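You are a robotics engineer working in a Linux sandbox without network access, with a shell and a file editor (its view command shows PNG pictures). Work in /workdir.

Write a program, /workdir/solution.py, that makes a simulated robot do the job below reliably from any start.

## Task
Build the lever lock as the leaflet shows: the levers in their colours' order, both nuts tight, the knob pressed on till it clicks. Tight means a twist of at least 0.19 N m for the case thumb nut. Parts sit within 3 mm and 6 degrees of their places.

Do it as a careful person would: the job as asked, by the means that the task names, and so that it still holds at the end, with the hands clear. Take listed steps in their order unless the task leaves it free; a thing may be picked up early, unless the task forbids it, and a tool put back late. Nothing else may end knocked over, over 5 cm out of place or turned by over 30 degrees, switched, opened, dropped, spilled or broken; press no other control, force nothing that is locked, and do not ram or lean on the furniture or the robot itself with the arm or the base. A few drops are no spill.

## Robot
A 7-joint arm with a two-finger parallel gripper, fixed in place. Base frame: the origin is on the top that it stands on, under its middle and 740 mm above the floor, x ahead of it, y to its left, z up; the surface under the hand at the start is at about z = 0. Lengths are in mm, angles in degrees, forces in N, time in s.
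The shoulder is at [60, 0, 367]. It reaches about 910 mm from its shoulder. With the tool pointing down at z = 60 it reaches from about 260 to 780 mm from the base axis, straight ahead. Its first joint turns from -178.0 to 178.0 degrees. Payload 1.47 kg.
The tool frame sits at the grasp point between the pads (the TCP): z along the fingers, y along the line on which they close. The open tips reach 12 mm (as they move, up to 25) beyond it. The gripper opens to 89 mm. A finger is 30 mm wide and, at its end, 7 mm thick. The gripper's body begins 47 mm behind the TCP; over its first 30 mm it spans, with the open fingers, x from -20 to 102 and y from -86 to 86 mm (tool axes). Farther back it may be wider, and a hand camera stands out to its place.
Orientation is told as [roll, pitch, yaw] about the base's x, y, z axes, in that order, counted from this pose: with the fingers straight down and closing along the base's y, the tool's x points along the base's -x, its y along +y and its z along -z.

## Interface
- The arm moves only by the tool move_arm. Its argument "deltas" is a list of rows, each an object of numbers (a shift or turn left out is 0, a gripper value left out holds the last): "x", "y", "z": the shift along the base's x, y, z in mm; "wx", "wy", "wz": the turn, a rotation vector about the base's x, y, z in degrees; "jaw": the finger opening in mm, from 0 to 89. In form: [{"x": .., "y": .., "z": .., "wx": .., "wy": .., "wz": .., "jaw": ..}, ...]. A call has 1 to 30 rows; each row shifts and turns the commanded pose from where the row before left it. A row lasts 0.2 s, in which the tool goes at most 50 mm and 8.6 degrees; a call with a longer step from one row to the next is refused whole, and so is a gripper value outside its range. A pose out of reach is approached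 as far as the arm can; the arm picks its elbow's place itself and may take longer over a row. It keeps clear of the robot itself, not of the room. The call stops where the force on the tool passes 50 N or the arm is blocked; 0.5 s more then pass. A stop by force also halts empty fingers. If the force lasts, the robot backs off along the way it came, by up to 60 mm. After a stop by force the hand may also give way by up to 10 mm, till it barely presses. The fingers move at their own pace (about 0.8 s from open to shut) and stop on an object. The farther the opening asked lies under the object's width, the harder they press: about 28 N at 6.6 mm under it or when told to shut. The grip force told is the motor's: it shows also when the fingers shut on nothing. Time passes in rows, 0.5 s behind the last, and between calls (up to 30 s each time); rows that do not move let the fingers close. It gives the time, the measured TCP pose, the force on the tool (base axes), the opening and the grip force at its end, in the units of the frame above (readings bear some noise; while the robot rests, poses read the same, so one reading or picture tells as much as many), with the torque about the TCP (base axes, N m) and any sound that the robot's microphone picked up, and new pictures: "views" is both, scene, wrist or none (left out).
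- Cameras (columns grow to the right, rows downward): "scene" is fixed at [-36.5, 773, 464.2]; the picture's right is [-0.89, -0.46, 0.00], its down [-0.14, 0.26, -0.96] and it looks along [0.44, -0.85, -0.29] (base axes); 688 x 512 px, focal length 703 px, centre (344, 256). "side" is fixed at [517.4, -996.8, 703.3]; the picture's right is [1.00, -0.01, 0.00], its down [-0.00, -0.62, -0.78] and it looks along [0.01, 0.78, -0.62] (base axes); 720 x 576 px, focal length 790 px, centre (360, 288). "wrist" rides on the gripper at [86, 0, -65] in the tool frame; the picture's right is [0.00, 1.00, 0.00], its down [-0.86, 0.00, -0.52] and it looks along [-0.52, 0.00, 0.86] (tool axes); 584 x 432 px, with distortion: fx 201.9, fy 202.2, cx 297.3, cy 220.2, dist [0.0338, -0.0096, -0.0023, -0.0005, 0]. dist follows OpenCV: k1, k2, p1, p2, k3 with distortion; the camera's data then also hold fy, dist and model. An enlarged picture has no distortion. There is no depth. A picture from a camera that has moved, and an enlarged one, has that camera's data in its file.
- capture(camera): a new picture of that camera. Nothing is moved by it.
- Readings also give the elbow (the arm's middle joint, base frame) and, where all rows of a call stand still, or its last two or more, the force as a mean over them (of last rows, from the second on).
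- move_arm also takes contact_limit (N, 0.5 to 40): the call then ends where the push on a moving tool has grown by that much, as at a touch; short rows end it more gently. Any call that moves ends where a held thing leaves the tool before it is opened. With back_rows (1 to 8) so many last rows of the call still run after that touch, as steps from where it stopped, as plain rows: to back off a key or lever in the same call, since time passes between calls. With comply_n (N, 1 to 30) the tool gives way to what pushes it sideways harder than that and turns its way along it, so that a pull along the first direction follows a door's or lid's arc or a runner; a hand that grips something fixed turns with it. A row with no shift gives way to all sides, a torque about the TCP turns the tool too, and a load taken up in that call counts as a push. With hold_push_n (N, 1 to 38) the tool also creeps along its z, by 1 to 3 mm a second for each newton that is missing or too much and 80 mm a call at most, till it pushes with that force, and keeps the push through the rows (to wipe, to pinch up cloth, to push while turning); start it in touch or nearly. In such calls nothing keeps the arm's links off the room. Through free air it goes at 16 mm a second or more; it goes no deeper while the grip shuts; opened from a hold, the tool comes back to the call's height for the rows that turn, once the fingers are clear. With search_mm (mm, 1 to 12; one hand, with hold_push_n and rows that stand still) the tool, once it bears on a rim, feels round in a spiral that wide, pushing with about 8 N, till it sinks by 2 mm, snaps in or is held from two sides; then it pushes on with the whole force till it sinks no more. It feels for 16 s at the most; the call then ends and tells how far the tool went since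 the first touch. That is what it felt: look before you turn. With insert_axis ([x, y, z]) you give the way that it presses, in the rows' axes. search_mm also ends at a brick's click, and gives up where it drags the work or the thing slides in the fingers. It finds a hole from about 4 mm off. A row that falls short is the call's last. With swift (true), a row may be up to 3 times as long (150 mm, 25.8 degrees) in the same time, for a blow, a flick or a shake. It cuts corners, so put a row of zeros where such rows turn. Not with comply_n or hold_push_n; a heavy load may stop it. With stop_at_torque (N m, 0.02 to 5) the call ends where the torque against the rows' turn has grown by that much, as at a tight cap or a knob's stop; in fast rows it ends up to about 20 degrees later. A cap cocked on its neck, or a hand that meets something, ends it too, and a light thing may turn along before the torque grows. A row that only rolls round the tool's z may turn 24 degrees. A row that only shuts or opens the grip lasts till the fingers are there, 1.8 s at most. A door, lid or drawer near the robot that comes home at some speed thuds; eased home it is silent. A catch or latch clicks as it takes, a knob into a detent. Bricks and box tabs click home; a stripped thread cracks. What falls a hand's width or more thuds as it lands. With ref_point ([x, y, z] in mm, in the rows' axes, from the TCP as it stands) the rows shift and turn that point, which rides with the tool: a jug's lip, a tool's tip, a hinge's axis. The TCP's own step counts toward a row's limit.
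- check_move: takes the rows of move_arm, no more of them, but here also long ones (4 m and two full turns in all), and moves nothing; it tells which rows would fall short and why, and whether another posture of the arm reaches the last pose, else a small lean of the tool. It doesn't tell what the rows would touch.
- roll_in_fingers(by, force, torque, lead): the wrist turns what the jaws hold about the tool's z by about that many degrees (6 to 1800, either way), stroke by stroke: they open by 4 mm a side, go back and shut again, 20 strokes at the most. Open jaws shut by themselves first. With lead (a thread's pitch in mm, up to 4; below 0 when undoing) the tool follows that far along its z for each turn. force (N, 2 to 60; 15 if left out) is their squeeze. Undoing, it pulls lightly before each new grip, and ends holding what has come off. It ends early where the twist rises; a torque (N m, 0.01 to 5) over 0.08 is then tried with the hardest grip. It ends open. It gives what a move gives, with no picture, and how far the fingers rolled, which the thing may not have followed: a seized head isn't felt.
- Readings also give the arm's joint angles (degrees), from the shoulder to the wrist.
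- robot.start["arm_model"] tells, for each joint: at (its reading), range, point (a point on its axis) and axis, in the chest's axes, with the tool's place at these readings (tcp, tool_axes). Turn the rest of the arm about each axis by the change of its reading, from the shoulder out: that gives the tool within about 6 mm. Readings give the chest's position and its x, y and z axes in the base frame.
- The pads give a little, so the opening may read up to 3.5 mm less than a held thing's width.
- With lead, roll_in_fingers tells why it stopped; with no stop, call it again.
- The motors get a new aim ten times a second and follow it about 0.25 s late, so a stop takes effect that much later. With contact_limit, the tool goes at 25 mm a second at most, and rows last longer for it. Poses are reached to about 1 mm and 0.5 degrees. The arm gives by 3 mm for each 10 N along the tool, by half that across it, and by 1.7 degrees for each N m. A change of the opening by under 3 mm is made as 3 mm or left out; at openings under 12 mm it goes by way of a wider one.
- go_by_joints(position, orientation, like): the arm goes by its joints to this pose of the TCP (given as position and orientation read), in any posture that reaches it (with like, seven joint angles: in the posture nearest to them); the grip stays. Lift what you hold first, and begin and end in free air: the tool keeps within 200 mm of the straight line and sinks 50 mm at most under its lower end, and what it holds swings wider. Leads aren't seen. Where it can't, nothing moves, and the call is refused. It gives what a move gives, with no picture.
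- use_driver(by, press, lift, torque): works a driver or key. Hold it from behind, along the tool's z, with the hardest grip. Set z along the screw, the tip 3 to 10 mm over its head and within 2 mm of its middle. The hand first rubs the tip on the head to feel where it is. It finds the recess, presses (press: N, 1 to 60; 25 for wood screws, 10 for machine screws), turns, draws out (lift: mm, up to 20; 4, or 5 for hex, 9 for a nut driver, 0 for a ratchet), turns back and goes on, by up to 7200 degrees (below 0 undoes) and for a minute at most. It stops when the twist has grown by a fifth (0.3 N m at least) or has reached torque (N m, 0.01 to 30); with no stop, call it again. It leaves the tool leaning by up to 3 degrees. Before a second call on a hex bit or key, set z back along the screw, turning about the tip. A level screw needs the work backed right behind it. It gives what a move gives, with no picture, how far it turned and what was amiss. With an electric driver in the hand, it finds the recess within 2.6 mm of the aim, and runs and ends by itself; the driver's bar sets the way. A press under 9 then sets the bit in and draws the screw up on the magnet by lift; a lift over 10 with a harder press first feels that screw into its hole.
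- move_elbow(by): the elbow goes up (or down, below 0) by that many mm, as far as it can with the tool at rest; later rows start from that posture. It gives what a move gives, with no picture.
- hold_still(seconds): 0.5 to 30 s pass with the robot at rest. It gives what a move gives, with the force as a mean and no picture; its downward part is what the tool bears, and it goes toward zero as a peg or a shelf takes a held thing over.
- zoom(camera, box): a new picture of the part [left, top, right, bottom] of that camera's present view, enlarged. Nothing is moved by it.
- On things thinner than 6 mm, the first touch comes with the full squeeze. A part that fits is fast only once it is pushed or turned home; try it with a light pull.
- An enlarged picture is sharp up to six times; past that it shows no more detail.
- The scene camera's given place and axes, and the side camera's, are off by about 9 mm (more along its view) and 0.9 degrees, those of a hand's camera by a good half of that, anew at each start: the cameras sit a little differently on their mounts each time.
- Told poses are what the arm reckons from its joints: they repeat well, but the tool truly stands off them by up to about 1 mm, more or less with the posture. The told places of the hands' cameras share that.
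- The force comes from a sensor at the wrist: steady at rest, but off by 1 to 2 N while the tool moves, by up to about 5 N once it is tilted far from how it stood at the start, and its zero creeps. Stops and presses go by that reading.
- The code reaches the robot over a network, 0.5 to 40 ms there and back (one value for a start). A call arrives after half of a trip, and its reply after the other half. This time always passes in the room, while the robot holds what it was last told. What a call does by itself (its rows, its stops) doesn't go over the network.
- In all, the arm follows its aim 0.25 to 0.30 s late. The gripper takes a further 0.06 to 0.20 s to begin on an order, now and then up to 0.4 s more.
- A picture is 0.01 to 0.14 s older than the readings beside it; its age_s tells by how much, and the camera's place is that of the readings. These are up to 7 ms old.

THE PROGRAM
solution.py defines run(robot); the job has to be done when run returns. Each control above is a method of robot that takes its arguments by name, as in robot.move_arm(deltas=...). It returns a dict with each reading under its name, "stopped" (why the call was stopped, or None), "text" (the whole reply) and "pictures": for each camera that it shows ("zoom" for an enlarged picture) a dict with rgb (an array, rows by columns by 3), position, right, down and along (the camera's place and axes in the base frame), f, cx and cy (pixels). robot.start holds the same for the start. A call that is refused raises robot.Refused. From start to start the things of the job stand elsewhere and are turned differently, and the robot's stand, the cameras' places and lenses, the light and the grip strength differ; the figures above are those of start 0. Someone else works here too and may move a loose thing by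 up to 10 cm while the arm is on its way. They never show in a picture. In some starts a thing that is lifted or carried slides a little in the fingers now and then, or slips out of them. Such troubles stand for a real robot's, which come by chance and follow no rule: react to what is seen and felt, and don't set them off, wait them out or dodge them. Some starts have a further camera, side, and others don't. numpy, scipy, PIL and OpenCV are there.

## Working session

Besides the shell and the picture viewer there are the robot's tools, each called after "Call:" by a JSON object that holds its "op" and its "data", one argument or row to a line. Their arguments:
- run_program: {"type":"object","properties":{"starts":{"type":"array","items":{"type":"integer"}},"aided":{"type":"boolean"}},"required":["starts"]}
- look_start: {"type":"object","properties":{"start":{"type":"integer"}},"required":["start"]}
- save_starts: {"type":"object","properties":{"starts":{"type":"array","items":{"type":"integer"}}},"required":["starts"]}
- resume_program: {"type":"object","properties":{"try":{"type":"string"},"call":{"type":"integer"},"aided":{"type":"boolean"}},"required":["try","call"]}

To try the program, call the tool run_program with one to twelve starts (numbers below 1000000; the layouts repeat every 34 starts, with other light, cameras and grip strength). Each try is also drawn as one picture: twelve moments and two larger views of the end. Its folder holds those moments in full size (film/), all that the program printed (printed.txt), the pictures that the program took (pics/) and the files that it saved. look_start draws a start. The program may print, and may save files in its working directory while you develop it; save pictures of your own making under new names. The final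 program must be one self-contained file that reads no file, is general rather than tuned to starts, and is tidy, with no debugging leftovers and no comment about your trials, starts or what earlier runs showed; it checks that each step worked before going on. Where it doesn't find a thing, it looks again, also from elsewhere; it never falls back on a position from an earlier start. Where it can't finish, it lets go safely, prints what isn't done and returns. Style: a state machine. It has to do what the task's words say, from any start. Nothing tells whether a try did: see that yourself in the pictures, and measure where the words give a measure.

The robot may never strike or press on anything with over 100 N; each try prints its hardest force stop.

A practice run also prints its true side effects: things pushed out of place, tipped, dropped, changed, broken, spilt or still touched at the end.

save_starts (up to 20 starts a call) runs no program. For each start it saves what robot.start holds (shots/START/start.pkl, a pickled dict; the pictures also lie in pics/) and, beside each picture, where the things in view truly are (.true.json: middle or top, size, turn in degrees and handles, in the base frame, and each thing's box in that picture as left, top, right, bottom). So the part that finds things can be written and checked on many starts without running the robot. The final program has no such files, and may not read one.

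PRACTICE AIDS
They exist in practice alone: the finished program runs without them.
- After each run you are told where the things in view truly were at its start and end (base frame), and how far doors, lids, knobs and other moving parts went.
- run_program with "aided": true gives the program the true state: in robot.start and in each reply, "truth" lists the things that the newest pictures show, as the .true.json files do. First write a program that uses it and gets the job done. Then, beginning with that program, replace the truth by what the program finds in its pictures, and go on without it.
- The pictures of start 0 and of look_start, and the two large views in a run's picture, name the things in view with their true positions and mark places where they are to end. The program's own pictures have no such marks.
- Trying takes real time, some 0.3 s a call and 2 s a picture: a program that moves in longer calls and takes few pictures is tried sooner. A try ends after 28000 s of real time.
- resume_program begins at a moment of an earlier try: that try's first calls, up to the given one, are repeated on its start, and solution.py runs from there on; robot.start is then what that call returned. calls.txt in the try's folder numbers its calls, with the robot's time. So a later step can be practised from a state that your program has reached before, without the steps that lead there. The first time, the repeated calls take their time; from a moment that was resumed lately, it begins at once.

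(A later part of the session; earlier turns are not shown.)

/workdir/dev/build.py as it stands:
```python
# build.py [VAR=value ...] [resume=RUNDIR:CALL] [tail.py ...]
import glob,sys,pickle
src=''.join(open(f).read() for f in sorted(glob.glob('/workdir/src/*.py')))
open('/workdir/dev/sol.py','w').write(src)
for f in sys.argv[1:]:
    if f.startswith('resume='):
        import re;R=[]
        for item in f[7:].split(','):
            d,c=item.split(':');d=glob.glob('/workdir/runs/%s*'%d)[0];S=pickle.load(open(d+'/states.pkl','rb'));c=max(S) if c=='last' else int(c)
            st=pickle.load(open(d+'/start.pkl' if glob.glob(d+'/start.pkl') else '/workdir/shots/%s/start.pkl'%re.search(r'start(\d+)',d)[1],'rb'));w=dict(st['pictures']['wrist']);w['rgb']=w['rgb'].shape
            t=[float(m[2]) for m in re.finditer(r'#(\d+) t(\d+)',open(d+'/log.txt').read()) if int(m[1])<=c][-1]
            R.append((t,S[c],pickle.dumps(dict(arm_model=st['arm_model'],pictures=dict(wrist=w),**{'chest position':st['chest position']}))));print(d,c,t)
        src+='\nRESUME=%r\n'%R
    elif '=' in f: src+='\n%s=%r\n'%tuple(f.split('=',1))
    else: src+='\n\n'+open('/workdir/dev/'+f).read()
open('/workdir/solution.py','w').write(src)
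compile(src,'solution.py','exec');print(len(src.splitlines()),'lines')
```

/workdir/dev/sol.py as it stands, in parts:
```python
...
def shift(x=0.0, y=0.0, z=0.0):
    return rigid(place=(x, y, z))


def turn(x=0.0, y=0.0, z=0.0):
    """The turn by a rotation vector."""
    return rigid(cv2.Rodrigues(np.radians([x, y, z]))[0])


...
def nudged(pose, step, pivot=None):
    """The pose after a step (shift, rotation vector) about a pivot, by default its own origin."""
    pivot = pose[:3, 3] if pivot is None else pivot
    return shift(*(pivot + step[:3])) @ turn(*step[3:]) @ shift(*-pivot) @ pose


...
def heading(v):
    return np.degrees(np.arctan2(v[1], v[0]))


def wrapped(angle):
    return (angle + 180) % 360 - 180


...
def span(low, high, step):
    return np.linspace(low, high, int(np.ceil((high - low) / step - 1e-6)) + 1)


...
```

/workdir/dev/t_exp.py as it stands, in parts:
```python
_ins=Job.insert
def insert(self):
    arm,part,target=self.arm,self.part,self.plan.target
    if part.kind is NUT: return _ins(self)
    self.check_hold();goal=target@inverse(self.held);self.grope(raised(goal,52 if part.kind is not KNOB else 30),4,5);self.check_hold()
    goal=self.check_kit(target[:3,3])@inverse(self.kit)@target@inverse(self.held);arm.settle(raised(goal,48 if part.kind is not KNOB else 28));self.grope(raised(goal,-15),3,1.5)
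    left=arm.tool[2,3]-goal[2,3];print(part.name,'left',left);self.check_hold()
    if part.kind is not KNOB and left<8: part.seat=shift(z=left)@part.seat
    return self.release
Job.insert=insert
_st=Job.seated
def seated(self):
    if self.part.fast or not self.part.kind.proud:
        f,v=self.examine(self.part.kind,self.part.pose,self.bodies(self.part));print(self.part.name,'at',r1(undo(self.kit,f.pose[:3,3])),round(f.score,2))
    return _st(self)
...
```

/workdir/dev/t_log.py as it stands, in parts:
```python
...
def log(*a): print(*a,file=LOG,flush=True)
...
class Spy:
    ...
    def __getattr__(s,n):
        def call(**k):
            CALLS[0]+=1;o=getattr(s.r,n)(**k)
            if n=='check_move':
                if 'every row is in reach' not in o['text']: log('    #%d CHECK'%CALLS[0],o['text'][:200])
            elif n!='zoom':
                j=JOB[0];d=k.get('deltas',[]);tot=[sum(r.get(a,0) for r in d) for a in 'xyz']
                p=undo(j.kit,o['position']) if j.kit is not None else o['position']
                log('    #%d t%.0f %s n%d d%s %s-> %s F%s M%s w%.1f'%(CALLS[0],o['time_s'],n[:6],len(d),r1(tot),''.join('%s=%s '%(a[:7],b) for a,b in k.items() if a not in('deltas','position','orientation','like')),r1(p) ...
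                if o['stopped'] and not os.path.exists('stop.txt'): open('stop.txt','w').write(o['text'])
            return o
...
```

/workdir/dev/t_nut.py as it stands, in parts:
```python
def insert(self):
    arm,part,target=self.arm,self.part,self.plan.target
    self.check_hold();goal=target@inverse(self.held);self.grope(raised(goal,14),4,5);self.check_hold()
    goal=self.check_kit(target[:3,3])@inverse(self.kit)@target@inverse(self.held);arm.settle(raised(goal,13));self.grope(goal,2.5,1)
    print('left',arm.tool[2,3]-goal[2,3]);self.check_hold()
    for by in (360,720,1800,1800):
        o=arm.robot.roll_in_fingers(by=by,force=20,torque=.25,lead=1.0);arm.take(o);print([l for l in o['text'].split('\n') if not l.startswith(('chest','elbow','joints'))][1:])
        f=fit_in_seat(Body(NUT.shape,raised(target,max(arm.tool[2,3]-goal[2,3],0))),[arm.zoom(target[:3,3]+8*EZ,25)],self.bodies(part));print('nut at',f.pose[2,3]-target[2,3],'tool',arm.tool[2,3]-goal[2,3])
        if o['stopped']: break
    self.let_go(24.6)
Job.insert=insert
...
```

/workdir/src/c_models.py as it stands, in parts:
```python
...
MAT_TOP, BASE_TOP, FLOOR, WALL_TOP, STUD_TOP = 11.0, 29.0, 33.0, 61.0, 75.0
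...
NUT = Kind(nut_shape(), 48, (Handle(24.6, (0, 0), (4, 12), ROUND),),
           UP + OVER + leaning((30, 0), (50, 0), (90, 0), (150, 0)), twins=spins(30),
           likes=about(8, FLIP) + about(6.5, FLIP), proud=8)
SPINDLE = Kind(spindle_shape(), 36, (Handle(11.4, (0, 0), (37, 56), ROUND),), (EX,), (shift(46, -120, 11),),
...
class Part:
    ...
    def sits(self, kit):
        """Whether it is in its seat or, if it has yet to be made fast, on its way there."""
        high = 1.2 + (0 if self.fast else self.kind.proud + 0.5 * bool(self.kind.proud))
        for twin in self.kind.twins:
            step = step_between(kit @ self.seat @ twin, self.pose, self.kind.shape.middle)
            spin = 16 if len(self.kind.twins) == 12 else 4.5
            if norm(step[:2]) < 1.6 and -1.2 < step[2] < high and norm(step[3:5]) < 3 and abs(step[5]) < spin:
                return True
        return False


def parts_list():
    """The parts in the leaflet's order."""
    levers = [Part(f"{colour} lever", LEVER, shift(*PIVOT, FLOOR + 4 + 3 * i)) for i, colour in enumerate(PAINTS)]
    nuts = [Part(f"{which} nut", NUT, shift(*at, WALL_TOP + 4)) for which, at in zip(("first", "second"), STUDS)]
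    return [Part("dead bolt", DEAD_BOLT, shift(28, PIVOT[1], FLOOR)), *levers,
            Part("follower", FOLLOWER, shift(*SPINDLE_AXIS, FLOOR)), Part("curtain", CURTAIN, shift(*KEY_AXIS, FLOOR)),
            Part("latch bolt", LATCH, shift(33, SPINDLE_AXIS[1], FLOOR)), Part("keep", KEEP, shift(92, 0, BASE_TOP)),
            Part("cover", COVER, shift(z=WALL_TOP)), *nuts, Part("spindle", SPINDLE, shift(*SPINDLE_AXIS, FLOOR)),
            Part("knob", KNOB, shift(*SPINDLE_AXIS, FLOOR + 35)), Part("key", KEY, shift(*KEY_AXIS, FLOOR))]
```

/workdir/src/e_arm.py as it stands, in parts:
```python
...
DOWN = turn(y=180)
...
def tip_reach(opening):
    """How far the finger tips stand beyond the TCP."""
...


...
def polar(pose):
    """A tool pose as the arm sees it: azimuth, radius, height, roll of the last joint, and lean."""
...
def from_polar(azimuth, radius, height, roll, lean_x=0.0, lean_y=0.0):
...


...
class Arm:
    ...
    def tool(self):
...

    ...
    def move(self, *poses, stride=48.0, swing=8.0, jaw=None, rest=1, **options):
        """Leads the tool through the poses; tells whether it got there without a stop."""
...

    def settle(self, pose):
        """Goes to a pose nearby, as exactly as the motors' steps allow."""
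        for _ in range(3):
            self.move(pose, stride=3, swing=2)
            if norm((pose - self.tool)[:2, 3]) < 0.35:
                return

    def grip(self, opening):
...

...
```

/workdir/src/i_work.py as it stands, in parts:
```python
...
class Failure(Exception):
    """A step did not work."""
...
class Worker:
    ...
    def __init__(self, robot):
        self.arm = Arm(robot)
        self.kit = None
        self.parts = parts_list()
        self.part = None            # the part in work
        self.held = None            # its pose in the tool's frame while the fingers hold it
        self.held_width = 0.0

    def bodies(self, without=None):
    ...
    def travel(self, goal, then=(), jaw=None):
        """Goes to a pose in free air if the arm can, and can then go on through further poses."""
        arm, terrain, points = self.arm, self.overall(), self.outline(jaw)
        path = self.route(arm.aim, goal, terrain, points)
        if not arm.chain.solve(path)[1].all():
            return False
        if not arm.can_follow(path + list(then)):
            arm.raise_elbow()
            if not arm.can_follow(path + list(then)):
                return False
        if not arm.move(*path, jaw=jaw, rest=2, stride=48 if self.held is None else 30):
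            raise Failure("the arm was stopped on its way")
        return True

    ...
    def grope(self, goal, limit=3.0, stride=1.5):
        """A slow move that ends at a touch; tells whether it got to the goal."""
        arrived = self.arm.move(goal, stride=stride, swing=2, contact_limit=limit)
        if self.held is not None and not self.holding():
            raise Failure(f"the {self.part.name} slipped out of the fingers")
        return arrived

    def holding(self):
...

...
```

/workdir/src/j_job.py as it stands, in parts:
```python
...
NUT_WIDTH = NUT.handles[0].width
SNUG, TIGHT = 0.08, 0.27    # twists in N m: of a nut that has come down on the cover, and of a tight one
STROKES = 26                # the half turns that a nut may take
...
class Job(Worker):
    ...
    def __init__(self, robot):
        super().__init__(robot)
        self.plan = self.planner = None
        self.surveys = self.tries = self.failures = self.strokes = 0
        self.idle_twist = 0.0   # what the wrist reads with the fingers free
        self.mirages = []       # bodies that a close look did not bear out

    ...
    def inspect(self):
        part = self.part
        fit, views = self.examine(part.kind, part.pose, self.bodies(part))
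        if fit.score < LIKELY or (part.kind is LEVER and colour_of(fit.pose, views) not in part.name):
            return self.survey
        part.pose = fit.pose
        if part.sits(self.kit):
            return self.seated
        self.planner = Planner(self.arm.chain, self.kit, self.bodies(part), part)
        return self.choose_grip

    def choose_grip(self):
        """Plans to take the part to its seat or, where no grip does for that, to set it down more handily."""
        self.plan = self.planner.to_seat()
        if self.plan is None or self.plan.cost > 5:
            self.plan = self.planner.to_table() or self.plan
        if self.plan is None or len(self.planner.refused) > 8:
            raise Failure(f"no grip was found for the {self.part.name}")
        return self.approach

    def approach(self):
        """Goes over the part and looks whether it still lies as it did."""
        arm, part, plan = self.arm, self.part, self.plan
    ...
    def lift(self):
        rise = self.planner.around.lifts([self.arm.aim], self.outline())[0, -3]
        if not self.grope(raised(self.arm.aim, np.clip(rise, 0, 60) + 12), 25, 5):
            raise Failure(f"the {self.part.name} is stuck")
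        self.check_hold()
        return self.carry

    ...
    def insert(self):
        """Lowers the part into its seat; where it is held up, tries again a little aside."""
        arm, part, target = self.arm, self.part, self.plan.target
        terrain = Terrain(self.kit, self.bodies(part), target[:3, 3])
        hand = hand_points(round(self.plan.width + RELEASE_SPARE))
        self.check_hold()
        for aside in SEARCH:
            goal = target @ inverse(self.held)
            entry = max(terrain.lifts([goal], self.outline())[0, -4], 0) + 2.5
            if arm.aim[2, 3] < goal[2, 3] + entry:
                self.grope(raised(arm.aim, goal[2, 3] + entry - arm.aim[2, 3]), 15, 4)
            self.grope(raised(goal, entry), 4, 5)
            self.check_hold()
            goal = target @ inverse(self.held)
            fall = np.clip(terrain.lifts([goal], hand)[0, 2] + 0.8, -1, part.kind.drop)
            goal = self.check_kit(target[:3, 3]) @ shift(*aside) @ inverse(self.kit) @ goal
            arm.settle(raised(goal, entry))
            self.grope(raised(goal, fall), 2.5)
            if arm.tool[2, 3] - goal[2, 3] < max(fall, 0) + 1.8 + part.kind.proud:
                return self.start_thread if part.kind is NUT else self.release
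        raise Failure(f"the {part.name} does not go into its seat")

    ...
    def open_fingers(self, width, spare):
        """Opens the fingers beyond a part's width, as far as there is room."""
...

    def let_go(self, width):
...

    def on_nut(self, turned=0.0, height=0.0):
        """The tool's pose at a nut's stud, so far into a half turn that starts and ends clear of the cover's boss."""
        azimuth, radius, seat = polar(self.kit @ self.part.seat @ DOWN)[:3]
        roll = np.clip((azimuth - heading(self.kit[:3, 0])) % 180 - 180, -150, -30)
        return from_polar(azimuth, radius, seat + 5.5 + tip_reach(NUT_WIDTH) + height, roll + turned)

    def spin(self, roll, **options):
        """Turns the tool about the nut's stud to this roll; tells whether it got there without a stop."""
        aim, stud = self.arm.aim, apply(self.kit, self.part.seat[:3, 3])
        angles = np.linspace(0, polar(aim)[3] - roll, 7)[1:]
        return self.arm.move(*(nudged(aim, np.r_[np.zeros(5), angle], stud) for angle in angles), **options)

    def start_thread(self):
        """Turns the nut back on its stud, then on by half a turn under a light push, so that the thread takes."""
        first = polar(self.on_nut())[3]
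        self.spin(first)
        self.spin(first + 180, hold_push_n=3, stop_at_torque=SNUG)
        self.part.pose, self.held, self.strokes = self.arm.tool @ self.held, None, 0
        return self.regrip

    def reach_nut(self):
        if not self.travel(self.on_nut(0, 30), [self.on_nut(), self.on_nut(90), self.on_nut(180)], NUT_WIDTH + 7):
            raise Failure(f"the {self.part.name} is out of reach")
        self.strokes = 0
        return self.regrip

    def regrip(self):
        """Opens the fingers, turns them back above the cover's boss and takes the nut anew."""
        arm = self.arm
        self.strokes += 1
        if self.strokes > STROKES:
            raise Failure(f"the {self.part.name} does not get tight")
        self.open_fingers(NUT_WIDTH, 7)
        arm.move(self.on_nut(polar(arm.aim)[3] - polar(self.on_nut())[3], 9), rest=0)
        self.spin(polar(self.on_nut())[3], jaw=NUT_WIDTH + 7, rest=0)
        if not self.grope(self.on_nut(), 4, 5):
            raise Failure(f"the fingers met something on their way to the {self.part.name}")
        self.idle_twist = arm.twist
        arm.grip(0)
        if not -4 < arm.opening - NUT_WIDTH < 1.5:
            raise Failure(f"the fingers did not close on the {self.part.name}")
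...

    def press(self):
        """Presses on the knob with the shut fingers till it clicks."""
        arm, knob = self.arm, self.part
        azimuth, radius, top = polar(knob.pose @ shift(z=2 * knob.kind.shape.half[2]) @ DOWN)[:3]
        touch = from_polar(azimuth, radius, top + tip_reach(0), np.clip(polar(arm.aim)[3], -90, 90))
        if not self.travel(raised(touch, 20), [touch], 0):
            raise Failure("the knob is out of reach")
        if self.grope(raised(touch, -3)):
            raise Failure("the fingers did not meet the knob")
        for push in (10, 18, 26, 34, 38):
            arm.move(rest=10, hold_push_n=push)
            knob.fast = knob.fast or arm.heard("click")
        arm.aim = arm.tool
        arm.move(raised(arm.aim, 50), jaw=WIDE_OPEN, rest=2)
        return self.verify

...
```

```bash
cd /workdir && dev/L 015 | head -40; dev/L 015 402 425 200 | grep -v miss
```

```text
  F0 first nut 0.72 seen 187 [0.1 1.0 -0.7 8.1 8.8 108.9] at [-77.9 -221.6 6.8] tilt 0.0
  plan seat cost 1.4 w24/35 tip [0.0 0.0 1.7] pick r346 roll -12 lean 0,0  end r505 roll 20 lean 0,0 tilt 0
  F1 hand first nut 0.79 seen 79 [0.1 0.0 -0.2 0.2 -0.3 0.0] at [-78.0 -221.3 19.1] tilt 0.4
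  F2 hand first nut 0.64 seen 76 [0.2 -0.1 0.0 0.1 0.0 0.0] at [52.2 4.8 91.5] tilt 0.4
  F3 hand first nut 0.63 seen 76 [0.1 0.1 -0.1 0.0 -0.0 0.0] at [51.8 4.7 84.8] tilt 0.4
  kit [-0.05 -0.29 0.23] 
  F4 seat first nut 0.60 seen 85 [-0.4 -0.3 0.3 -0.2 -0.4 -0.0] at [51.6 4.7 71.8] tilt 0.4
  F5 first nut 0.59 seen 177 [-0.5 0.5 1.2 0.8 0.3 0.0] at [51.1 5.2 73.0] tilt 0.6
  F6 second nut 0.71 seen 176 [-0.2 -0.3 -0.7 -1.1 5.2 -12.2] at [-88.1 -166.2 9.3] tilt 26.5
  plan seat cost 2.1 w24/35 tip [0.0 0.0 5.7] pick r332 roll 87 lean 26,0  end r389 roll 6 lean 0,0 tilt 0
  F7 hand second nut 0.66 seen 78 [0.2 1.0 -0.2 1.8 -2.3 0.0] at [-88.4 -166.6 21.7] tilt 29.2
!! FAILURE the arm was stopped on its way
== survey second nut call 515 real 666
  F8 second nut 0.65 seen 187 [-0.0 -0.3 0.1 -0.0 -0.0 -0.0] at [-88.8 -150.4 18.1] tilt 0.0
  plan seat cost 1.4 w24/35 tip [0.0 0.0 1.7] pick r332 roll 3 lean 0,0  end r389 roll -8 lean 0,0 tilt 0
  F9 hand second nut 0.70 seen 66 [0.0 -0.0 -0.1 -0.0 -0.3 -0.0] at [-89.0 -150.2 30.5] tilt 0.4
  F10 hand second nut 0.81 seen 71 [0.1 -0.2 0.0 0.1 0.1 0.0] at [-58.3 -30.2 90.9] tilt 0.5
  F11 hand second nut 0.80 seen 71 [0.1 0.0 0.1 0.0 0.0 0.0] at [-58.1 -29.5 84.0] tilt 0.3
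  kit [-0.64 0.29 0.41] 
  F12 seat second nut 0.65 seen 85 [-1.4 1.0 3.2 0.2 0.7 0.0] at [-59.4 -29.0 74.7] tilt 0.7
  F13 second nut 0.74 seen 182 [0.7 -0.1 -1.6 -0.4 0.3 -68.6] at [-58.7 -29.1 73.1] tilt 0.8
  plan seat cost 1.0 w24/35 tip [0.0 -0.0 1.7] pick r389 roll 0 lean 0,0  end r389 roll -8 lean 0,0 tilt 0
!! FAILURE the second nut is stuck
!! FAILURE the arm was stopped on its way
== finish second nut call 680 real 1283
#403 t549 n2 d[0.1 -0.1 -0.3] -> [51.5 4.8 104.9] F[-0.6 0.5 0.5] M[-0.07 -0.08 0.01] w24.8 
#404 t550 n10 d[0.0 -0.0 -12.6] c=2.5 -> [51.8 5.0 99.6] F[0.0 0.0 1.1] M[0.01 -0.06 0.0] w24.8 stopped in row 5: TOUCH; the commanded pose now lies on the row's line, as far along as the tool got sto
== start_thread first nut call 404 real 27
#405 t556 n25 d[0.2 -0.2 0.0] -> [51.6 4.9 100.0] F[0.7 -0.1 0.5] M[-0.04 0.04 -0.27] w24.8 
#406 t563 n25 d[0.1 0.0 0.0] hold_pu=3 stop_at=0.08 -> [53.2 4.8 99.4] F[3.0 -1.0 2.3] M[-0.03 -0.14 0.02] w24.8 
== regrip first nut call 406 real 70
#407 t565 n1 d[0.0 0.0 0.0] -> [51.8 5.0 98.4] F[-0.2 0.3 0.6] M[-0.05 -0.02 0.01] w31.4 
#408 t565 n1 d[-0.1 -0.0 5.0] -> [51.6 5.2 103.1] F[-0.2 0.4 0.3] M[-0.06 -0.02 0.0] w31.4 
#409 t571 n24 d[0.0 -0.0 0.0] -> [52.3 5.3 103.2] F[0.1 0.8 0.7] M[-0.12 0.02 0.0] w31.4 
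#410 t572 n3 d[-0.0 0.0 -9.0] c=4 -> [51.8 4.9 94.0] F[-0.1 0.5 0.7] M[-0.07 -0.01 0.0] w31.4 
#411 t573 n1 d[0.0 0.0 0.0] -> [51.7 4.8 94.0] F[-0.7 0.2 0.7] M[-0.05 -0.01 0.0] w24.4 
== screw first nut call 411 real 77
#412 t580 n25 d[0.3 -0.1 0.0] stop_at=0.08 -> [53.0 4.6 93.2] F[3.1 -1.5 0.3] M[-0.12 -0.1 0.03] w24.4 
== regrip first nut call 412 real 106
#413 t581 n1 d[0.0 0.0 0.0] -> [51.5 4.5 94.3] F[-0.3 0.5 0.3] M[-0.08 -0.03 0.0] w32.6 
#414 t582 n1 d[-0.4 0.7 11.1] -> [50.6 5.4 104.8] F[0.1 0.8 0.2] M[-0.1 -0.01 0.0] w32.6 
#415 t587 n24 d[0.0 -0.0 -0.0] -> [51.5 5.1 105.5] F[-0.1 0.7 0.2] M[-0.11 -0.01 0.0] w32.6 
#416 t589 n3 d[0.0 0.0 -9.0] c=4 -> [51.4 4.8 96.1] F[-0.1 0.8 0.9] M[-0.11 0.0 0.0] w32.6 
#417 t590 n1 d[0.0 0.0 0.0] -> [51.3 4.9 96.2] F[0.2 0.9 1.0] M[-0.1 0.02 -0.01] w24.4 
== screw first nut call 417 real 116
#418 t597 n25 d[0.4 -0.3 0.0] stop_at=0.08 -> [53.0 4.5 95.3] F[3.3 -2.7 0.6] M[-0.08 -0.22 0.02] w24.4 
== regrip first nut call 418 real 146
#419 t599 n1 d[0.0 0.0 0.0] -> [53.0 4.5 95.3] F[-0.5 0.7 0.1] M[-0.11 -0.06 0.01] w32.6 
#420 t600 n1 d[-0.3 0.8 9.3] -> [50.6 5.4 105.3] F[-0.3 0.6 0.5] M[-0.09 -0.03 0.0] w32.6 
#421 t605 n24 d[0.0 -0.0 0.0] -> [50.1 5.3 105.8] F[-0.1 0.2 0.5] M[-0.03 0.0 0.01] w32.6 
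#422 t606 n3 d[0.0 0.0 -9.0] c=4 -> [49.8 5.3 96.5] F[-0.1 0.1 0.6] M[-0.02 0.0 0.0] w32.6 
#423 t607 n1 d[0.0 0.0 0.0] -> [49.7 5.0 96.6] F[-0.7 -0.1 1.0] M[-0.07 0.03 -0.01] w24.4 
== screw first nut call 423 real 157
#424 t615 n25 d[1.9 -2.5 -0.0] stop_at=0.08 -> [54.5 4.1 95.9] F[1.2 -2.5 0.8] M[-0.09 -0.02 0.01] w24.4 
== regrip first nut call 424 real 190
#425 t616 n1 d[0.0 0.0 0.0] -> [53.5 5.3 96.5] F[0.1 0.7 0.3] M[-0.1 0.02 0.01] w32.6 
```

```bash
cd /workdir && dev/L 015 425 680 150 | grep -E 'stop_at|tighten|FAIL|^F' | sed 's/stop_at=0.08//; s/stopped in row/ROW/' | cut -c1-140; echo; dev/L 015 425 680 150 | awk '/== tighten/{f=1} /== verify/{f=0} f' | grep '^#' | cut -c1-110
```

```text
#430 t630 n25 d[-0.9 -2.0 -0.0]  -> [52.8 4.4 95.5] F[3.9 -2.1 0.7] M[-0.11 -0.11 0.02] w24.4 
#436 t647 n25 d[-0.2 -0.4 0.0]  -> [52.1 4.6 95.9] F[0.0 -2.1 0.4] M[-0.07 0.0 0.03] w24.4 
#442 t664 n25 d[0.1 -0.9 0.0]  -> [52.6 4.6 94.9] F[0.0 -2.1 0.4] M[-0.06 -0.06 0.02] w24.4 
#448 t681 n25 d[0.0 -1.0 0.0]  -> [52.8 4.6 95.6] F[2.7 -0.8 0.5] M[-0.02 -0.11 0.02] w24.4 
#454 t697 n25 d[0.4 -0.2 0.0]  -> [51.9 4.6 94.9] F[0.7 -2.0 0.4] M[-0.1 -0.03 0.01] w24.4 
#460 t715 n25 d[0.1 -0.2 -0.0]  -> [52.1 4.8 95.6] F[0.6 -2.4 0.7] M[-0.03 -0.03 0.04] w24.4 
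#466 t732 n25 d[0.1 -0.3 0.0]  -> [51.8 4.7 95.8] F[0.8 -2.9 0.8] M[-0.02 -0.09 0.03] w24.4 
#472 t749 n25 d[0.1 -0.3 0.0]  -> [51.5 4.9 95.5] F[1.4 -3.1 0.5] M[-0.08 0.0 0.04] w24.4 
#478 t760 n25 d[0.2 -1.1 0.0]  -> [51.3 5.1 96.4] F[-0.3 0.5 0.4] M[-0.03 0.0 -0.05] w24.1 ROW 3: the torque grew by the amount
== tighten first nut call 478 real 531
F4 fit_in_seat first nut score 0.60 seen 85 moved [-0.4 -0.3 0.3 -0.2 -0.4 -0.0] at [51.6 4.7 71.8] tilt 0.4
F5 best_fit first nut score 0.59 seen 177 moved [-0.5 0.5 1.2 0.8 0.3 0.0] at [51.1 5.2 73.0] tilt 0.6
F6 best_fit second nut score 0.71 seen 176 moved [-0.2 -0.3 -0.7 -1.1 5.2 -12.2] at [-88.1 -166.2 9.3] tilt 26.5
F7 fit_in_hand second nut score 0.66 seen 78 moved [0.2 1.0 -0.2 1.8 -2.3 0.0] at [-88.4 -166.6 21.7] tilt 29.2
!! FAILURE the arm was stopped on its way
F8 best_fit second nut score 0.65 seen 187 moved [-0.0 -0.3 0.1 -0.0 -0.0 -0.0] at [-88.8 -150.4 18.1] tilt 0.0
F9 fit_in_hand second nut score 0.70 seen 66 moved [0.0 -0.0 -0.1 -0.0 -0.3 -0.0] at [-89.0 -150.2 30.5] tilt 0.4
F10 fit_in_hand second nut score 0.81 seen 71 moved [0.1 -0.2 0.0 0.1 0.1 0.0] at [-58.3 -30.2 90.9] tilt 0.5
F11 fit_in_hand second nut score 0.80 seen 71 moved [0.1 0.0 0.1 0.0 0.0 0.0] at [-58.1 -29.5 84.0] tilt 0.3
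#577 t890 n25 d[-0.5 2.1 0.0] hold_pu=3  -> [-59.5 -29.5 99.6] F[-1.7 0.5 4.0] M[-0.02 -0.03 0.01] w24.8 
#583 t908 n25 d[-0.2 0.1 0.0]  -> [-58.5 -29.9 93.0] F[1.3 0.2 -2.4] M[-0.05 -0.09 -0.01] w24.8 
#589 t924 n25 d[0.5 0.9 0.0]  -> [-58.8 -29.8 96.0] F[-2.8 -0.4 1.0] M[-0.03 0.02 0.02] w24.8 
#595 t941 n25 d[-2.2 0.1 0.0]  -> [-59.2 -29.7 95.1] F[0.2 3.2 0.9] M[-0.07 -0.03 0.02] w24.8 
#601 t958 n25 d[-0.8 1.3 0.0]  -> [-59.1 -29.5 96.0] F[0.3 0.8 1.0] M[-0.08 0.0 0.02] w24.8 
#607 t976 n25 d[0.0 -0.3 0.0]  -> [-58.0 -29.7 95.2] F[2.0 -0.3 -2.0] M[-0.05 0.06 -0.01] w24.8 
#613 t994 n25 d[-0.0 0.0 0.0]  -> [-58.5 -29.4 95.1] F[1.1 -0.3 -1.8] M[0.02 -0.12 -0.01] w24.8 
#619 t1010 n25 d[0.6 0.9 0.0]  -> [-58.6 -29.4 96.1] F[-2.8 -1.6 2.6] M[0.06 -0.07 0.03] w24.8 
#625 t1026 n25 d[-0.3 -0.3 0.0]  -> [-58.2 -29.7 94.9] F[-3.0 0.2 1.6] M[-0.05 -0.05 0.03] w24.8 
#631 t1043 n25 d[-0.5 -0.1 0.0]  -> [-58.3 -29.4 96.3] F[-3.7 0.7 2.0] M[-0.06 -0.1 0.02] w24.8 
#637 t1060 n25 d[-0.7 0.1 0.0]  -> [-58.3 -29.4 95.3] F[-3.1 2.7 2.5] M[-0.13 -0.08 0.04] w24.8 
#643 t1075 n25 d[-0.7 1.0 0.0]  -> [-58.8 -29.4 96.0] F[-0.7 1.1 2.1] M[0.08 -0.19 0.0] w24.8 ROW 25: the torque grew by the am
== tighten second nut call 643 real 1134
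#657 t1105 n25 d[-0.0 -0.0 0.0]  -> [-58.1 -29.4 95.9] F[0.1 0.9 2.6] M[0.03 -0.05 -0.19] w24.1 ROW 2: the torque grew by the a
== tighten second nut call 657 real 1218
F12 fit_in_seat second nut score 0.65 seen 85 moved [-1.4 1.0 3.2 0.2 0.7 0.0] at [-59.4 -29.0 74.7] tilt 0.7
F13 best_fit second nut score 0.74 seen 182 moved [0.7 -0.1 -1.6 -0.4 0.3 -68.6] at [-58.7 -29.1 73.1] tilt 0.8
!! FAILURE the second nut is stuck
!! FAILURE the arm was stopped on its way

#479 t762 n9 d[0.0 0.0 0.0] -> [51.3 5.1 96.4] F[-0.1 0.0 0.2] M[0.04 -0.05 0.13] w24.1 
#480 t765 n9 d[0.0 0.0 0.0] -> [51.3 5.1 96.4] F[-0.3 0.1 0.3] M[-0.09 -0.07 0.09] w24.1 
#481 t767 n9 d[0.0 0.0 0.0] -> [51.3 5.1 96.4] F[-0.2 0.4 0.6] M[-0.06 0.02 0.19] w24.1 
#482 t769 n9 d[0.0 0.0 0.0] -> [51.3 5.1 96.3] F[-0.3 0.5 0.9] M[-0.07 0.05 0.21] w24.1 
#483 t772 n9 d[0.0 0.0 0.0] -> [51.3 5.1 96.3] F[0.8 0.4 0.5] M[-0.08 -0.06 0.23] w24.1 
#484 t774 n9 d[0.0 0.0 0.0] -> [51.2 5.2 96.3] F[0.2 0.1 0.3] M[-0.05 -0.17 0.24] w24.4 
#485 t776 n9 d[0.0 0.0 0.0] -> [51.2 5.2 96.3] F[-0.7 0.5 0.3] M[-0.06 -0.19 0.15] w24.4 
#486 t779 n9 d[0.0 0.0 0.0] -> [51.1 5.3 96.3] F[-1.2 1.3 1.7] M[-0.15 0.13 0.12] w24.4 
#487 t781 n9 d[0.0 0.0 0.0] -> [51.1 5.3 96.3] F[0.3 0.8 1.5] M[-0.1 0.18 0.22] w24.4 
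#488 t784 n9 d[0.0 0.0 0.0] -> [51.1 5.3 96.3] F[0.8 0.4 0.2] M[-0.12 -0.17 0.28] w24.4 
#489 t785 n1 d[0.0 0.0 0.0] -> [51.0 5.3 96.3] F[0.0 0.8 0.2] M[-0.11 0.0 0.01] w26.3 
#490 t787 n7 d[0.0 0.0 25.0] c=8 -> [51.6 5.3 121.3] F[-0.3 0.7 0.4] M[-0.1 -0.04 0.01] w26.3 
#491 t788 n3 d[0.0 0.0 25.0] -> [51.3 5.4 146.4] F[0.0 0.6 0.2] M[-0.09 0.0 0.01] w26.3 
#644 t1077 n9 d[0.0 0.0 0.0] -> [-58.9 -29.3 95.9] F[-0.1 1.0 2.1] M[-0.13 0.14 0.0] w24.8 
#645 t1080 n9 d[0.0 0.0 0.0] -> [-58.8 -29.2 95.9] F[-1.4 0.0 2.6] M[0.08 -0.22 0.06] w24.8 
#646 t1082 n9 d[0.0 0.0 0.0] -> [-58.8 -29.2 95.9] F[-0.7 0.4 2.5] M[-0.08 0.1 0.07] w24.8 
#647 t1084 n9 d[0.0 0.0 0.0] -> [-58.8 -29.2 95.8] F[0.6 0.4 1.8] M[-0.11 -0.03 0.19] w24.8 
#648 t1087 n9 d[0.0 0.0 0.0] -> [-58.8 -29.2 95.8] F[1.0 0.2 1.6] M[-0.05 -0.06 0.22] w24.8 
#649 t1089 n9 d[0.0 -0.0 0.0] -> [-58.8 -29.1 95.8] F[0.3 0.2 1.6] M[-0.06 -0.14 0.23] w24.8 
#650 t1091 n9 d[0.0 -0.0 0.0] -> [-58.8 -29.1 95.8] F[-1.0 0.7 2.1] M[-0.01 -0.13 0.15] w24.8 
#651 t1094 n9 d[0.0 -0.0 0.0] -> [-58.8 -29.1 95.8] F[-0.4 0.3 2.1] M[-0.05 0.11 0.13] w24.8 
#652 t1095 n1 d[0.0 0.0 0.0] -> [-58.8 -29.0 95.7] F[-0.2 0.4 1.5] M[-0.04 -0.02 0.01] w31.8 
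#653 t1096 n1 d[-0.1 -1.1 8.8] -> [-58.4 -30.2 104.4] F[0.1 0.3 1.7] M[-0.03 0.02 0.01] w31.8 
#654 t1102 n30 d[0.0 -0.0 -0.0] -> [-58.1 -30.2 104.4] F[-0.6 0.0 1.6] M[0.01 -0.08 0.01] w31.8 
#655 t1103 n3 d[0.0 0.0 -9.0] c=4 -> [-57.9 -29.9 95.9] F[-0.2 0.1 1.4] M[-0.02 -0.02 0.01] w31.8 
#656 t1105 n1 d[0.0 0.0 0.0] -> [-57.9 -29.4 95.9] F[2.3 1.2 1.8] M[-0.04 0.0 0.14] w24.1 
#657 t1105 n25 d[-0.0 -0.0 0.0] stop_at=0.08 -> [-58.1 -29.4 95.9] F[0.1 0.9 2.6] M[0.03 -0.05 -0.19] w24.1 st
#658 t1108 n9 d[0.0 -0.0 0.0] -> [-58.1 -29.4 95.9] F[-0.2 -0.1 1.7] M[0.05 -0.17 0.17] w24.4 
#659 t1110 n9 d[0.0 -0.0 0.0] -> [-58.1 -29.4 95.9] F[1.0 -0.2 1.7] M[-0.01 0.09 0.22] w24.4 
#660 t1112 n9 d[0.0 -0.0 0.0] -> [-58.1 -29.2 95.8] F[0.7 -0.2 1.4] M[0.02 -0.08 0.3] w24.4 
#661 t1114 n1 d[0.0 0.0 0.0] -> [-58.1 -29.2 95.8] F[0.1 -0.3 1.7] M[0.05 0.02 0.02] w36.3 
#662 t1116 n7 d[-0.1 -0.0 25.0] c=8 -> [-58.3 -29.2 121.2] F[-0.6 0.3 1.9] M[-0.04 -0.09 0.01] w36.3 
#663 t1117 n3 d[0.0 0.0 25.0] -> [-57.8 -29.4 146.2] F[-0.4 0.0 1.4] M[0.01 -0.06 0.01] w36.3 
```

```bash
cd /workdir && grep -H gripper_force runs/*/stop.txt; dev/L 015 500 516 170 | grep -v miss; nproc; free -g | head -2
```

```text
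runs/012_start0/stop.txt:gripper_force: 27.7
runs/012_start1/stop.txt:gripper_force: 27.9
runs/012_start7/stop.txt:gripper_force: 27.3
runs/012_start9/stop.txt:gripper_force: 0.0
runs/014_start1/stop.txt:gripper_force: 27.9
runs/015_start1/stop.txt:gripper_force: 27.6
#501 t803 n10 d[-166.0 -12.0 -52.3] -> [-62.2 -107.9 104.2] F[0.2 0.5 0.1] M[-0.07 0.01 0.04] w88.8 
#504 t806 n12 d[-24.9 0.6 11.5] -> [-79.9 -125.6 115.2] F[0.3 0.5 0.6] M[-0.05 0.09 -0.02] w88.8 
F6 best_fit second nut score 0.71 seen 176 moved [-0.2 -0.3 -0.7 -1.1 5.2 -12.2] at [-88.1 -166.2 9.3] tilt 26.5
== choose_grip second nut call 505 real 654
== approach second nut call 505 real 655
plan seat cost 2.1 w24/35 tip [0.0 0.0 5.7] pick r332 roll 87 lean 26,0  end r389 roll 6 lean 0,0 tilt 0
#507 t810 n11 d[-42.8 -30.5 -27.5] -> [-89.2 -177.3 88.1] F[-0.1 0.6 0.6] M[-0.11 0.03 -0.05] w35.5 
== pick second nut call 508 real 658
#509 t813 n8 d[0.4 -0.2 -31.1] c=4 -> [-88.4 -176.6 56.8] F[-0.1 0.7 0.4] M[-0.12 0.02 -0.06] w35.5 
#510 t816 n12 d[0.3 -0.4 -25.0] c=3 -> [-88.4 -176.6 32.0] F[0.1 0.8 0.6] M[-0.14 0.05 -0.05] w35.5 
#511 t817 n1 d[0.0 0.0 0.0] -> [-88.5 -176.6 32.0] F[-0.4 0.6 1.2] M[-0.1 0.04 -0.04] w25.2 
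== lift second nut call 511 real 661
#512 t818 n4 d[0.0 0.0 12.1] c=25 -> [-88.1 -176.9 43.7] F[0.2 0.5 0.0] M[-0.1 0.06 -0.03] w25.2 
F7 fit_in_hand second nut score 0.66 seen 78 moved [0.2 1.0 -0.2 1.8 -2.3 0.0] at [-88.4 -166.6 21.7] tilt 29.2
== carry second nut call 513 real 663
#515 t820 n20 d[124.3 84.5 71.8] -> [-77.3 -148.3 116.0] F[0.6 -0.1 0.7] M[-0.02 0.12 0.02] w0.0 stopped in row 6: the held thing left the tool; the commanded pose is now
!! FAILURE the arm was stopped on its way
== recover second nut call 515 real 666
== next_part second nut call 515 real 666
== survey second nut call 515 real 666
2
               total        used        free      shared  buff/cache   available
Mem:               3           0           3           0           0           3
```

```bash
cd /workdir && dev/E <<'E'
cut('src/j_job.py','    def on_nut(self','    def press(self)','''    def on_nut(self, turned=0.0, height=0.0):
        """The tool's pose at a nut's stud, so far into a half turn whose ends are clear of the cover's boss."""
        azimuth, radius, seat = polar(self.kit @ self.part.seat @ DOWN)[:3]
        roll = np.clip((azimuth - heading(self.kit[:3, 0])) % 180 - 180, -150, -30)
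        return from_polar(azimuth, radius, seat + 4.5 + tip_reach(NUT_WIDTH) + height, roll + turned)

    def start_thread(self):
        """Gives the nut half a turn about its own axis under a light push, so that the thread takes."""
        arm, axis = self.arm, (self.arm.tool @ self.held)[:3, 3]
        arm.move(*(nudged(arm.aim, np.r_[np.zeros(5), -angle], axis) for angle in span(30, 180, 30)), hold_push_n=3)
        arm.aim = arm.tool
        self.part.pose, self.held, self.strokes, self.snug = arm.tool @ self.held, None, 0, False
        return self.regrip

    def reach_nut(self):
        if not self.travel(self.on_nut(0, 30), [self.on_nut(), self.on_nut(90), self.on_nut(180)], NUT_WIDTH + 7):
            raise Failure(f"the {self.part.name} is out of reach")
        self.strokes, self.snug = 0, False
        return self.regrip

    def regrip(self):
        """Opens the fingers, turns them back above the cover's boss and takes the nut anew."""
        arm = self.arm
        self.strokes += 1
        if self.strokes > STROKES:
            raise Failure(f"the {self.part.name} does not get tight")
        self.open_fingers(NUT_WIDTH, 7)
        turned = wrapped(polar(arm.aim)[3] - polar(self.on_nut(90))[3]) + 90
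        arm.move(self.on_nut(turned, 10), rest=0)
        arm.roll(-turned, jaw=NUT_WIDTH + 7)
        if not self.grope(self.on_nut(), 4, 5):
            raise Failure(f"the fingers met something on their way to the {self.part.name}")
        self.idle_twist = arm.twist
        arm.grip(0)
        if not -4 < arm.opening - NUT_WIDTH < 1.5:
            raise Failure(f"the fingers did not close on the {self.part.name}")
        return self.tighten if self.snug else self.screw

    def screw(self):
        """Runs the nut down by half a turn, or till it is snug."""
        self.snug = not self.arm.roll(180, stop_at_torque=SNUG)
        return self.regrip

    def tighten(self):
        """Turns the nut on in small steps till the wrist feels that it is tight."""
        arm, twists = self.arm, []
        for _ in range(14):
            arm.roll(2.5, rest=2)
            twists.append(arm.twist - self.idle_twist)
            if twists[-1] > max(TIGHT + 0.06 - 0.004 * len(twists), TIGHT + 0.02):
                self.part.fast = True
                self.let_go(NUT_WIDTH)
                return self.verify
        self.snug = max(twists) > SNUG
        return self.regrip

''')
sub('src/j_job.py','SNUG, TIGHT = 0.08, 0.27 ','SNUG, TIGHT = 0.09, 0.19 ',
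'''        self.idle_twist = 0.0   # what the wrist reads with the fingers free
''','''        self.snug = False       # whether the nut in work has come down on the cover
        self.idle_twist = 0.0   # what the wrist reads with the fingers free
''',
'''            raise Failure(f"no grip was found for the {self.part.name}")
''','''            raise Failure(f"no grip was found for the {self.part.name}")
        if self.plan.seating and self.part.kind is NUT:
            spin = polar(self.plan.target @ self.plan.grip)[3] - polar(self.on_nut())[3]
            self.plan = self.plan._replace(target=self.plan.target @ turn(z=spin))
''',
'''            raise Failure(f"the {self.part.name} is stuck")
''','''            self.held = None
            raise Failure(f"the {self.part.name} is stuck")
''',
'''        if part.sits(self.kit):
            return self.seated
        self.planner''','''        if part.sits(self.kit):
            return self.seated
        if part.fast:
            raise Failure(f"the {part.name} is fast but does not sit as it should")
        self.planner''',
'''            if arm.tool[2, 3] - goal[2, 3] < max(fall, 0) + 1.8 + part.kind.proud:''',
'''            if arm.tool[2, 3] - goal[2, 3] < max(fall, 0) + 1.8 + part.kind.proud:''')
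sub('src/c_models.py','proud=8)','proud=6.5)','shift(*at, WALL_TOP + 4)','shift(*at, WALL_TOP + 5)',
'''        high = 1.2 + (0 if self.fast else self.kind.proud + 0.5 * bool(self.kind.proud))
''','''        high = 2.0 + (not self.fast) * self.kind.proud if self.kind.proud else 1.2
''')
sub('src/e_arm.py','''    def settle(self, pose):''','''    def roll(self, angle, **options):
        """Turns the tool to the right about its own axis."""
        return self.move(self.aim @ turn(z=angle / 2), self.aim @ turn(z=angle), swing=23, **options)

    def settle(self, pose):''')
sub('src/i_work.py','''            raise Failure("the arm was stopped on its way")
''','''            self.check_grip()
            raise Failure("the arm was stopped on its way")
''','''        if self.held is not None and not self.holding():
            raise Failure(f"the {self.part.name} slipped out of the fingers")
        return arrived
''','''        self.check_grip()
        return arrived

    def check_grip(self):
        if self.held is not None and not self.holding():
            raise Failure(f"the {self.part.name} slipped out of the fingers")
''')
sub('dev/t_log.py','''                if o['stopped'] and not''','''                for l in o['text'].split('\\n'):
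                    if any(w in l.lower() for w in('sound','heard','click','thud','crack','leant')): log('      SOUND',l[:150])
                if o['stopped'] and not''')
E
python3 dev/build.py resume=012_start1:last,012_start0:last,012_start7:last,012_start9:last t_log.py t_exp.py
```

```text
/workdir/runs/012_start1 381 517.0
/workdir/runs/012_start0 502 635.0
/workdir/runs/012_start7 392 515.0
/workdir/runs/012_start9 571 686.0
2038 lines
```

Call:
{"op": "resume_program", "data": {
  "try": "012_start7",
  "call": 392,
  "aided": true
}}

```text
start 7: the program ran to its end; ended at 980 s after 309 calls; force stops 0; side effects: lever knob is still touched; picture: runs/016_start7/film.png
truly, at the start (base frame, mm): dead bolt middle [423.0, -93.0, 31.0], turned 45.0 degrees; red lock lever middle [446.0, 74.0, 21.0], turned -45.0 degrees; yellow lock lever middle [364.0, -8.0, 21.0], turned -45.0 degrees; green lock lever middle [487.0, 115.0, 21.0], turned -45.0 degrees; blue lock lever middle [323.0, -49.0, 21.0], turned -45.0 degrees; white lock lever middle [405.0, 33.0, 21.0], turned -45.0 degrees; key curtain middle [673.0, -324.0, 23.0], turned -45.0 degrees; latch follower middle [717.0, -456.0, 25.0], turned 138.0 degrees; latch bolt middle [520.0, 12.0, 20.0], turned -168.0 degrees; bolt keep middle [646.0, -380.0, 27.0], turned 45.0 degrees; clear lock cover middle [804.0, -260.0, 27.0], turned -45.0 degrees; knob spindle middle [534.0, -258.0, 41.0], turned -45.0 degrees; bit key middle [580.0, -304.0, 53.0], turned -45.0 degrees; case thumb nut middle [526.0, -336.0, 7.0], turned -96.0 degrees; case thumb nut middle [398.0, -240.0, 7.0], turned -154.0 degrees; door knob middle [739.0, -353.0, 33.0], turned 53.0 degrees
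truly, at the end (base frame, mm): dead bolt middle [589.0, -177.0, 46.0], turned -45.0 degrees; red lock lever middle [572.0, -161.0, 38.0], turned -46.0 degrees; yellow lock lever middle [573.0, -161.0, 41.0], turned -46.0 degrees; green lock lever middle [572.0, -161.0, 44.0], turned -46.0 degrees; blue lock lever middle [572.0, -161.0, 47.0], turned -45.0 degrees; white lock lever middle [573.0, -161.0, 50.0], turned -45.0 degrees; key curtain middle [599.0, -147.0, 45.0], turned -44.0 degrees; latch follower middle [575.0, -93.0, 47.0], turned -45.0 degrees; latch bolt middle [633.0, -140.0, 42.0], turned -45.0 degrees; bolt keep middle [651.0, -206.0, 45.0], turned -46.0 degrees; clear lock cover middle [586.0, -140.0, 68.0], turned -45.0 degrees; knob spindle middle [581.0, -87.0, 62.0], turned -45.0 degrees; bit key middle [580.0, -304.0, 53.0], turned -45.0 degrees; case thumb nut middle [524.0, -121.0, 72.0], turned 167.0 degrees; case thumb nut middle [626.0, -174.0, 72.0], turned 8.0 degrees; door knob middle [581.0, -87.0, 91.0], turned 45.0 degrees
first nut at [51.9 5.1 66.3] 0.58
second nut at [-58.2 -29.8 66.2] 0.59
spindle left 31.23429345011266
spindle at [-42.8 34.7 33.0] 0.65
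knob left 1.8284301611551115
Traceback (most recent call last):
  File "solution.py", line 2016, in run
    try: state=state()
               ~~~~~^^
  File "solution.py", line 1885, in press
    arm.move(rest=10, hold_push_n=push)
    ~~~~~~~~^^^^^^^^^^^^^^^^^^^^^^^^^^^
  File "solution.py", line 1973, in mv
    if o and j.kit is not None: log('      miss',r1((s.tool-p[-1])[:3,3]@j.kit[:3,:3]))
                                                            ~^^^^
IndexError: tuple index out of range
```

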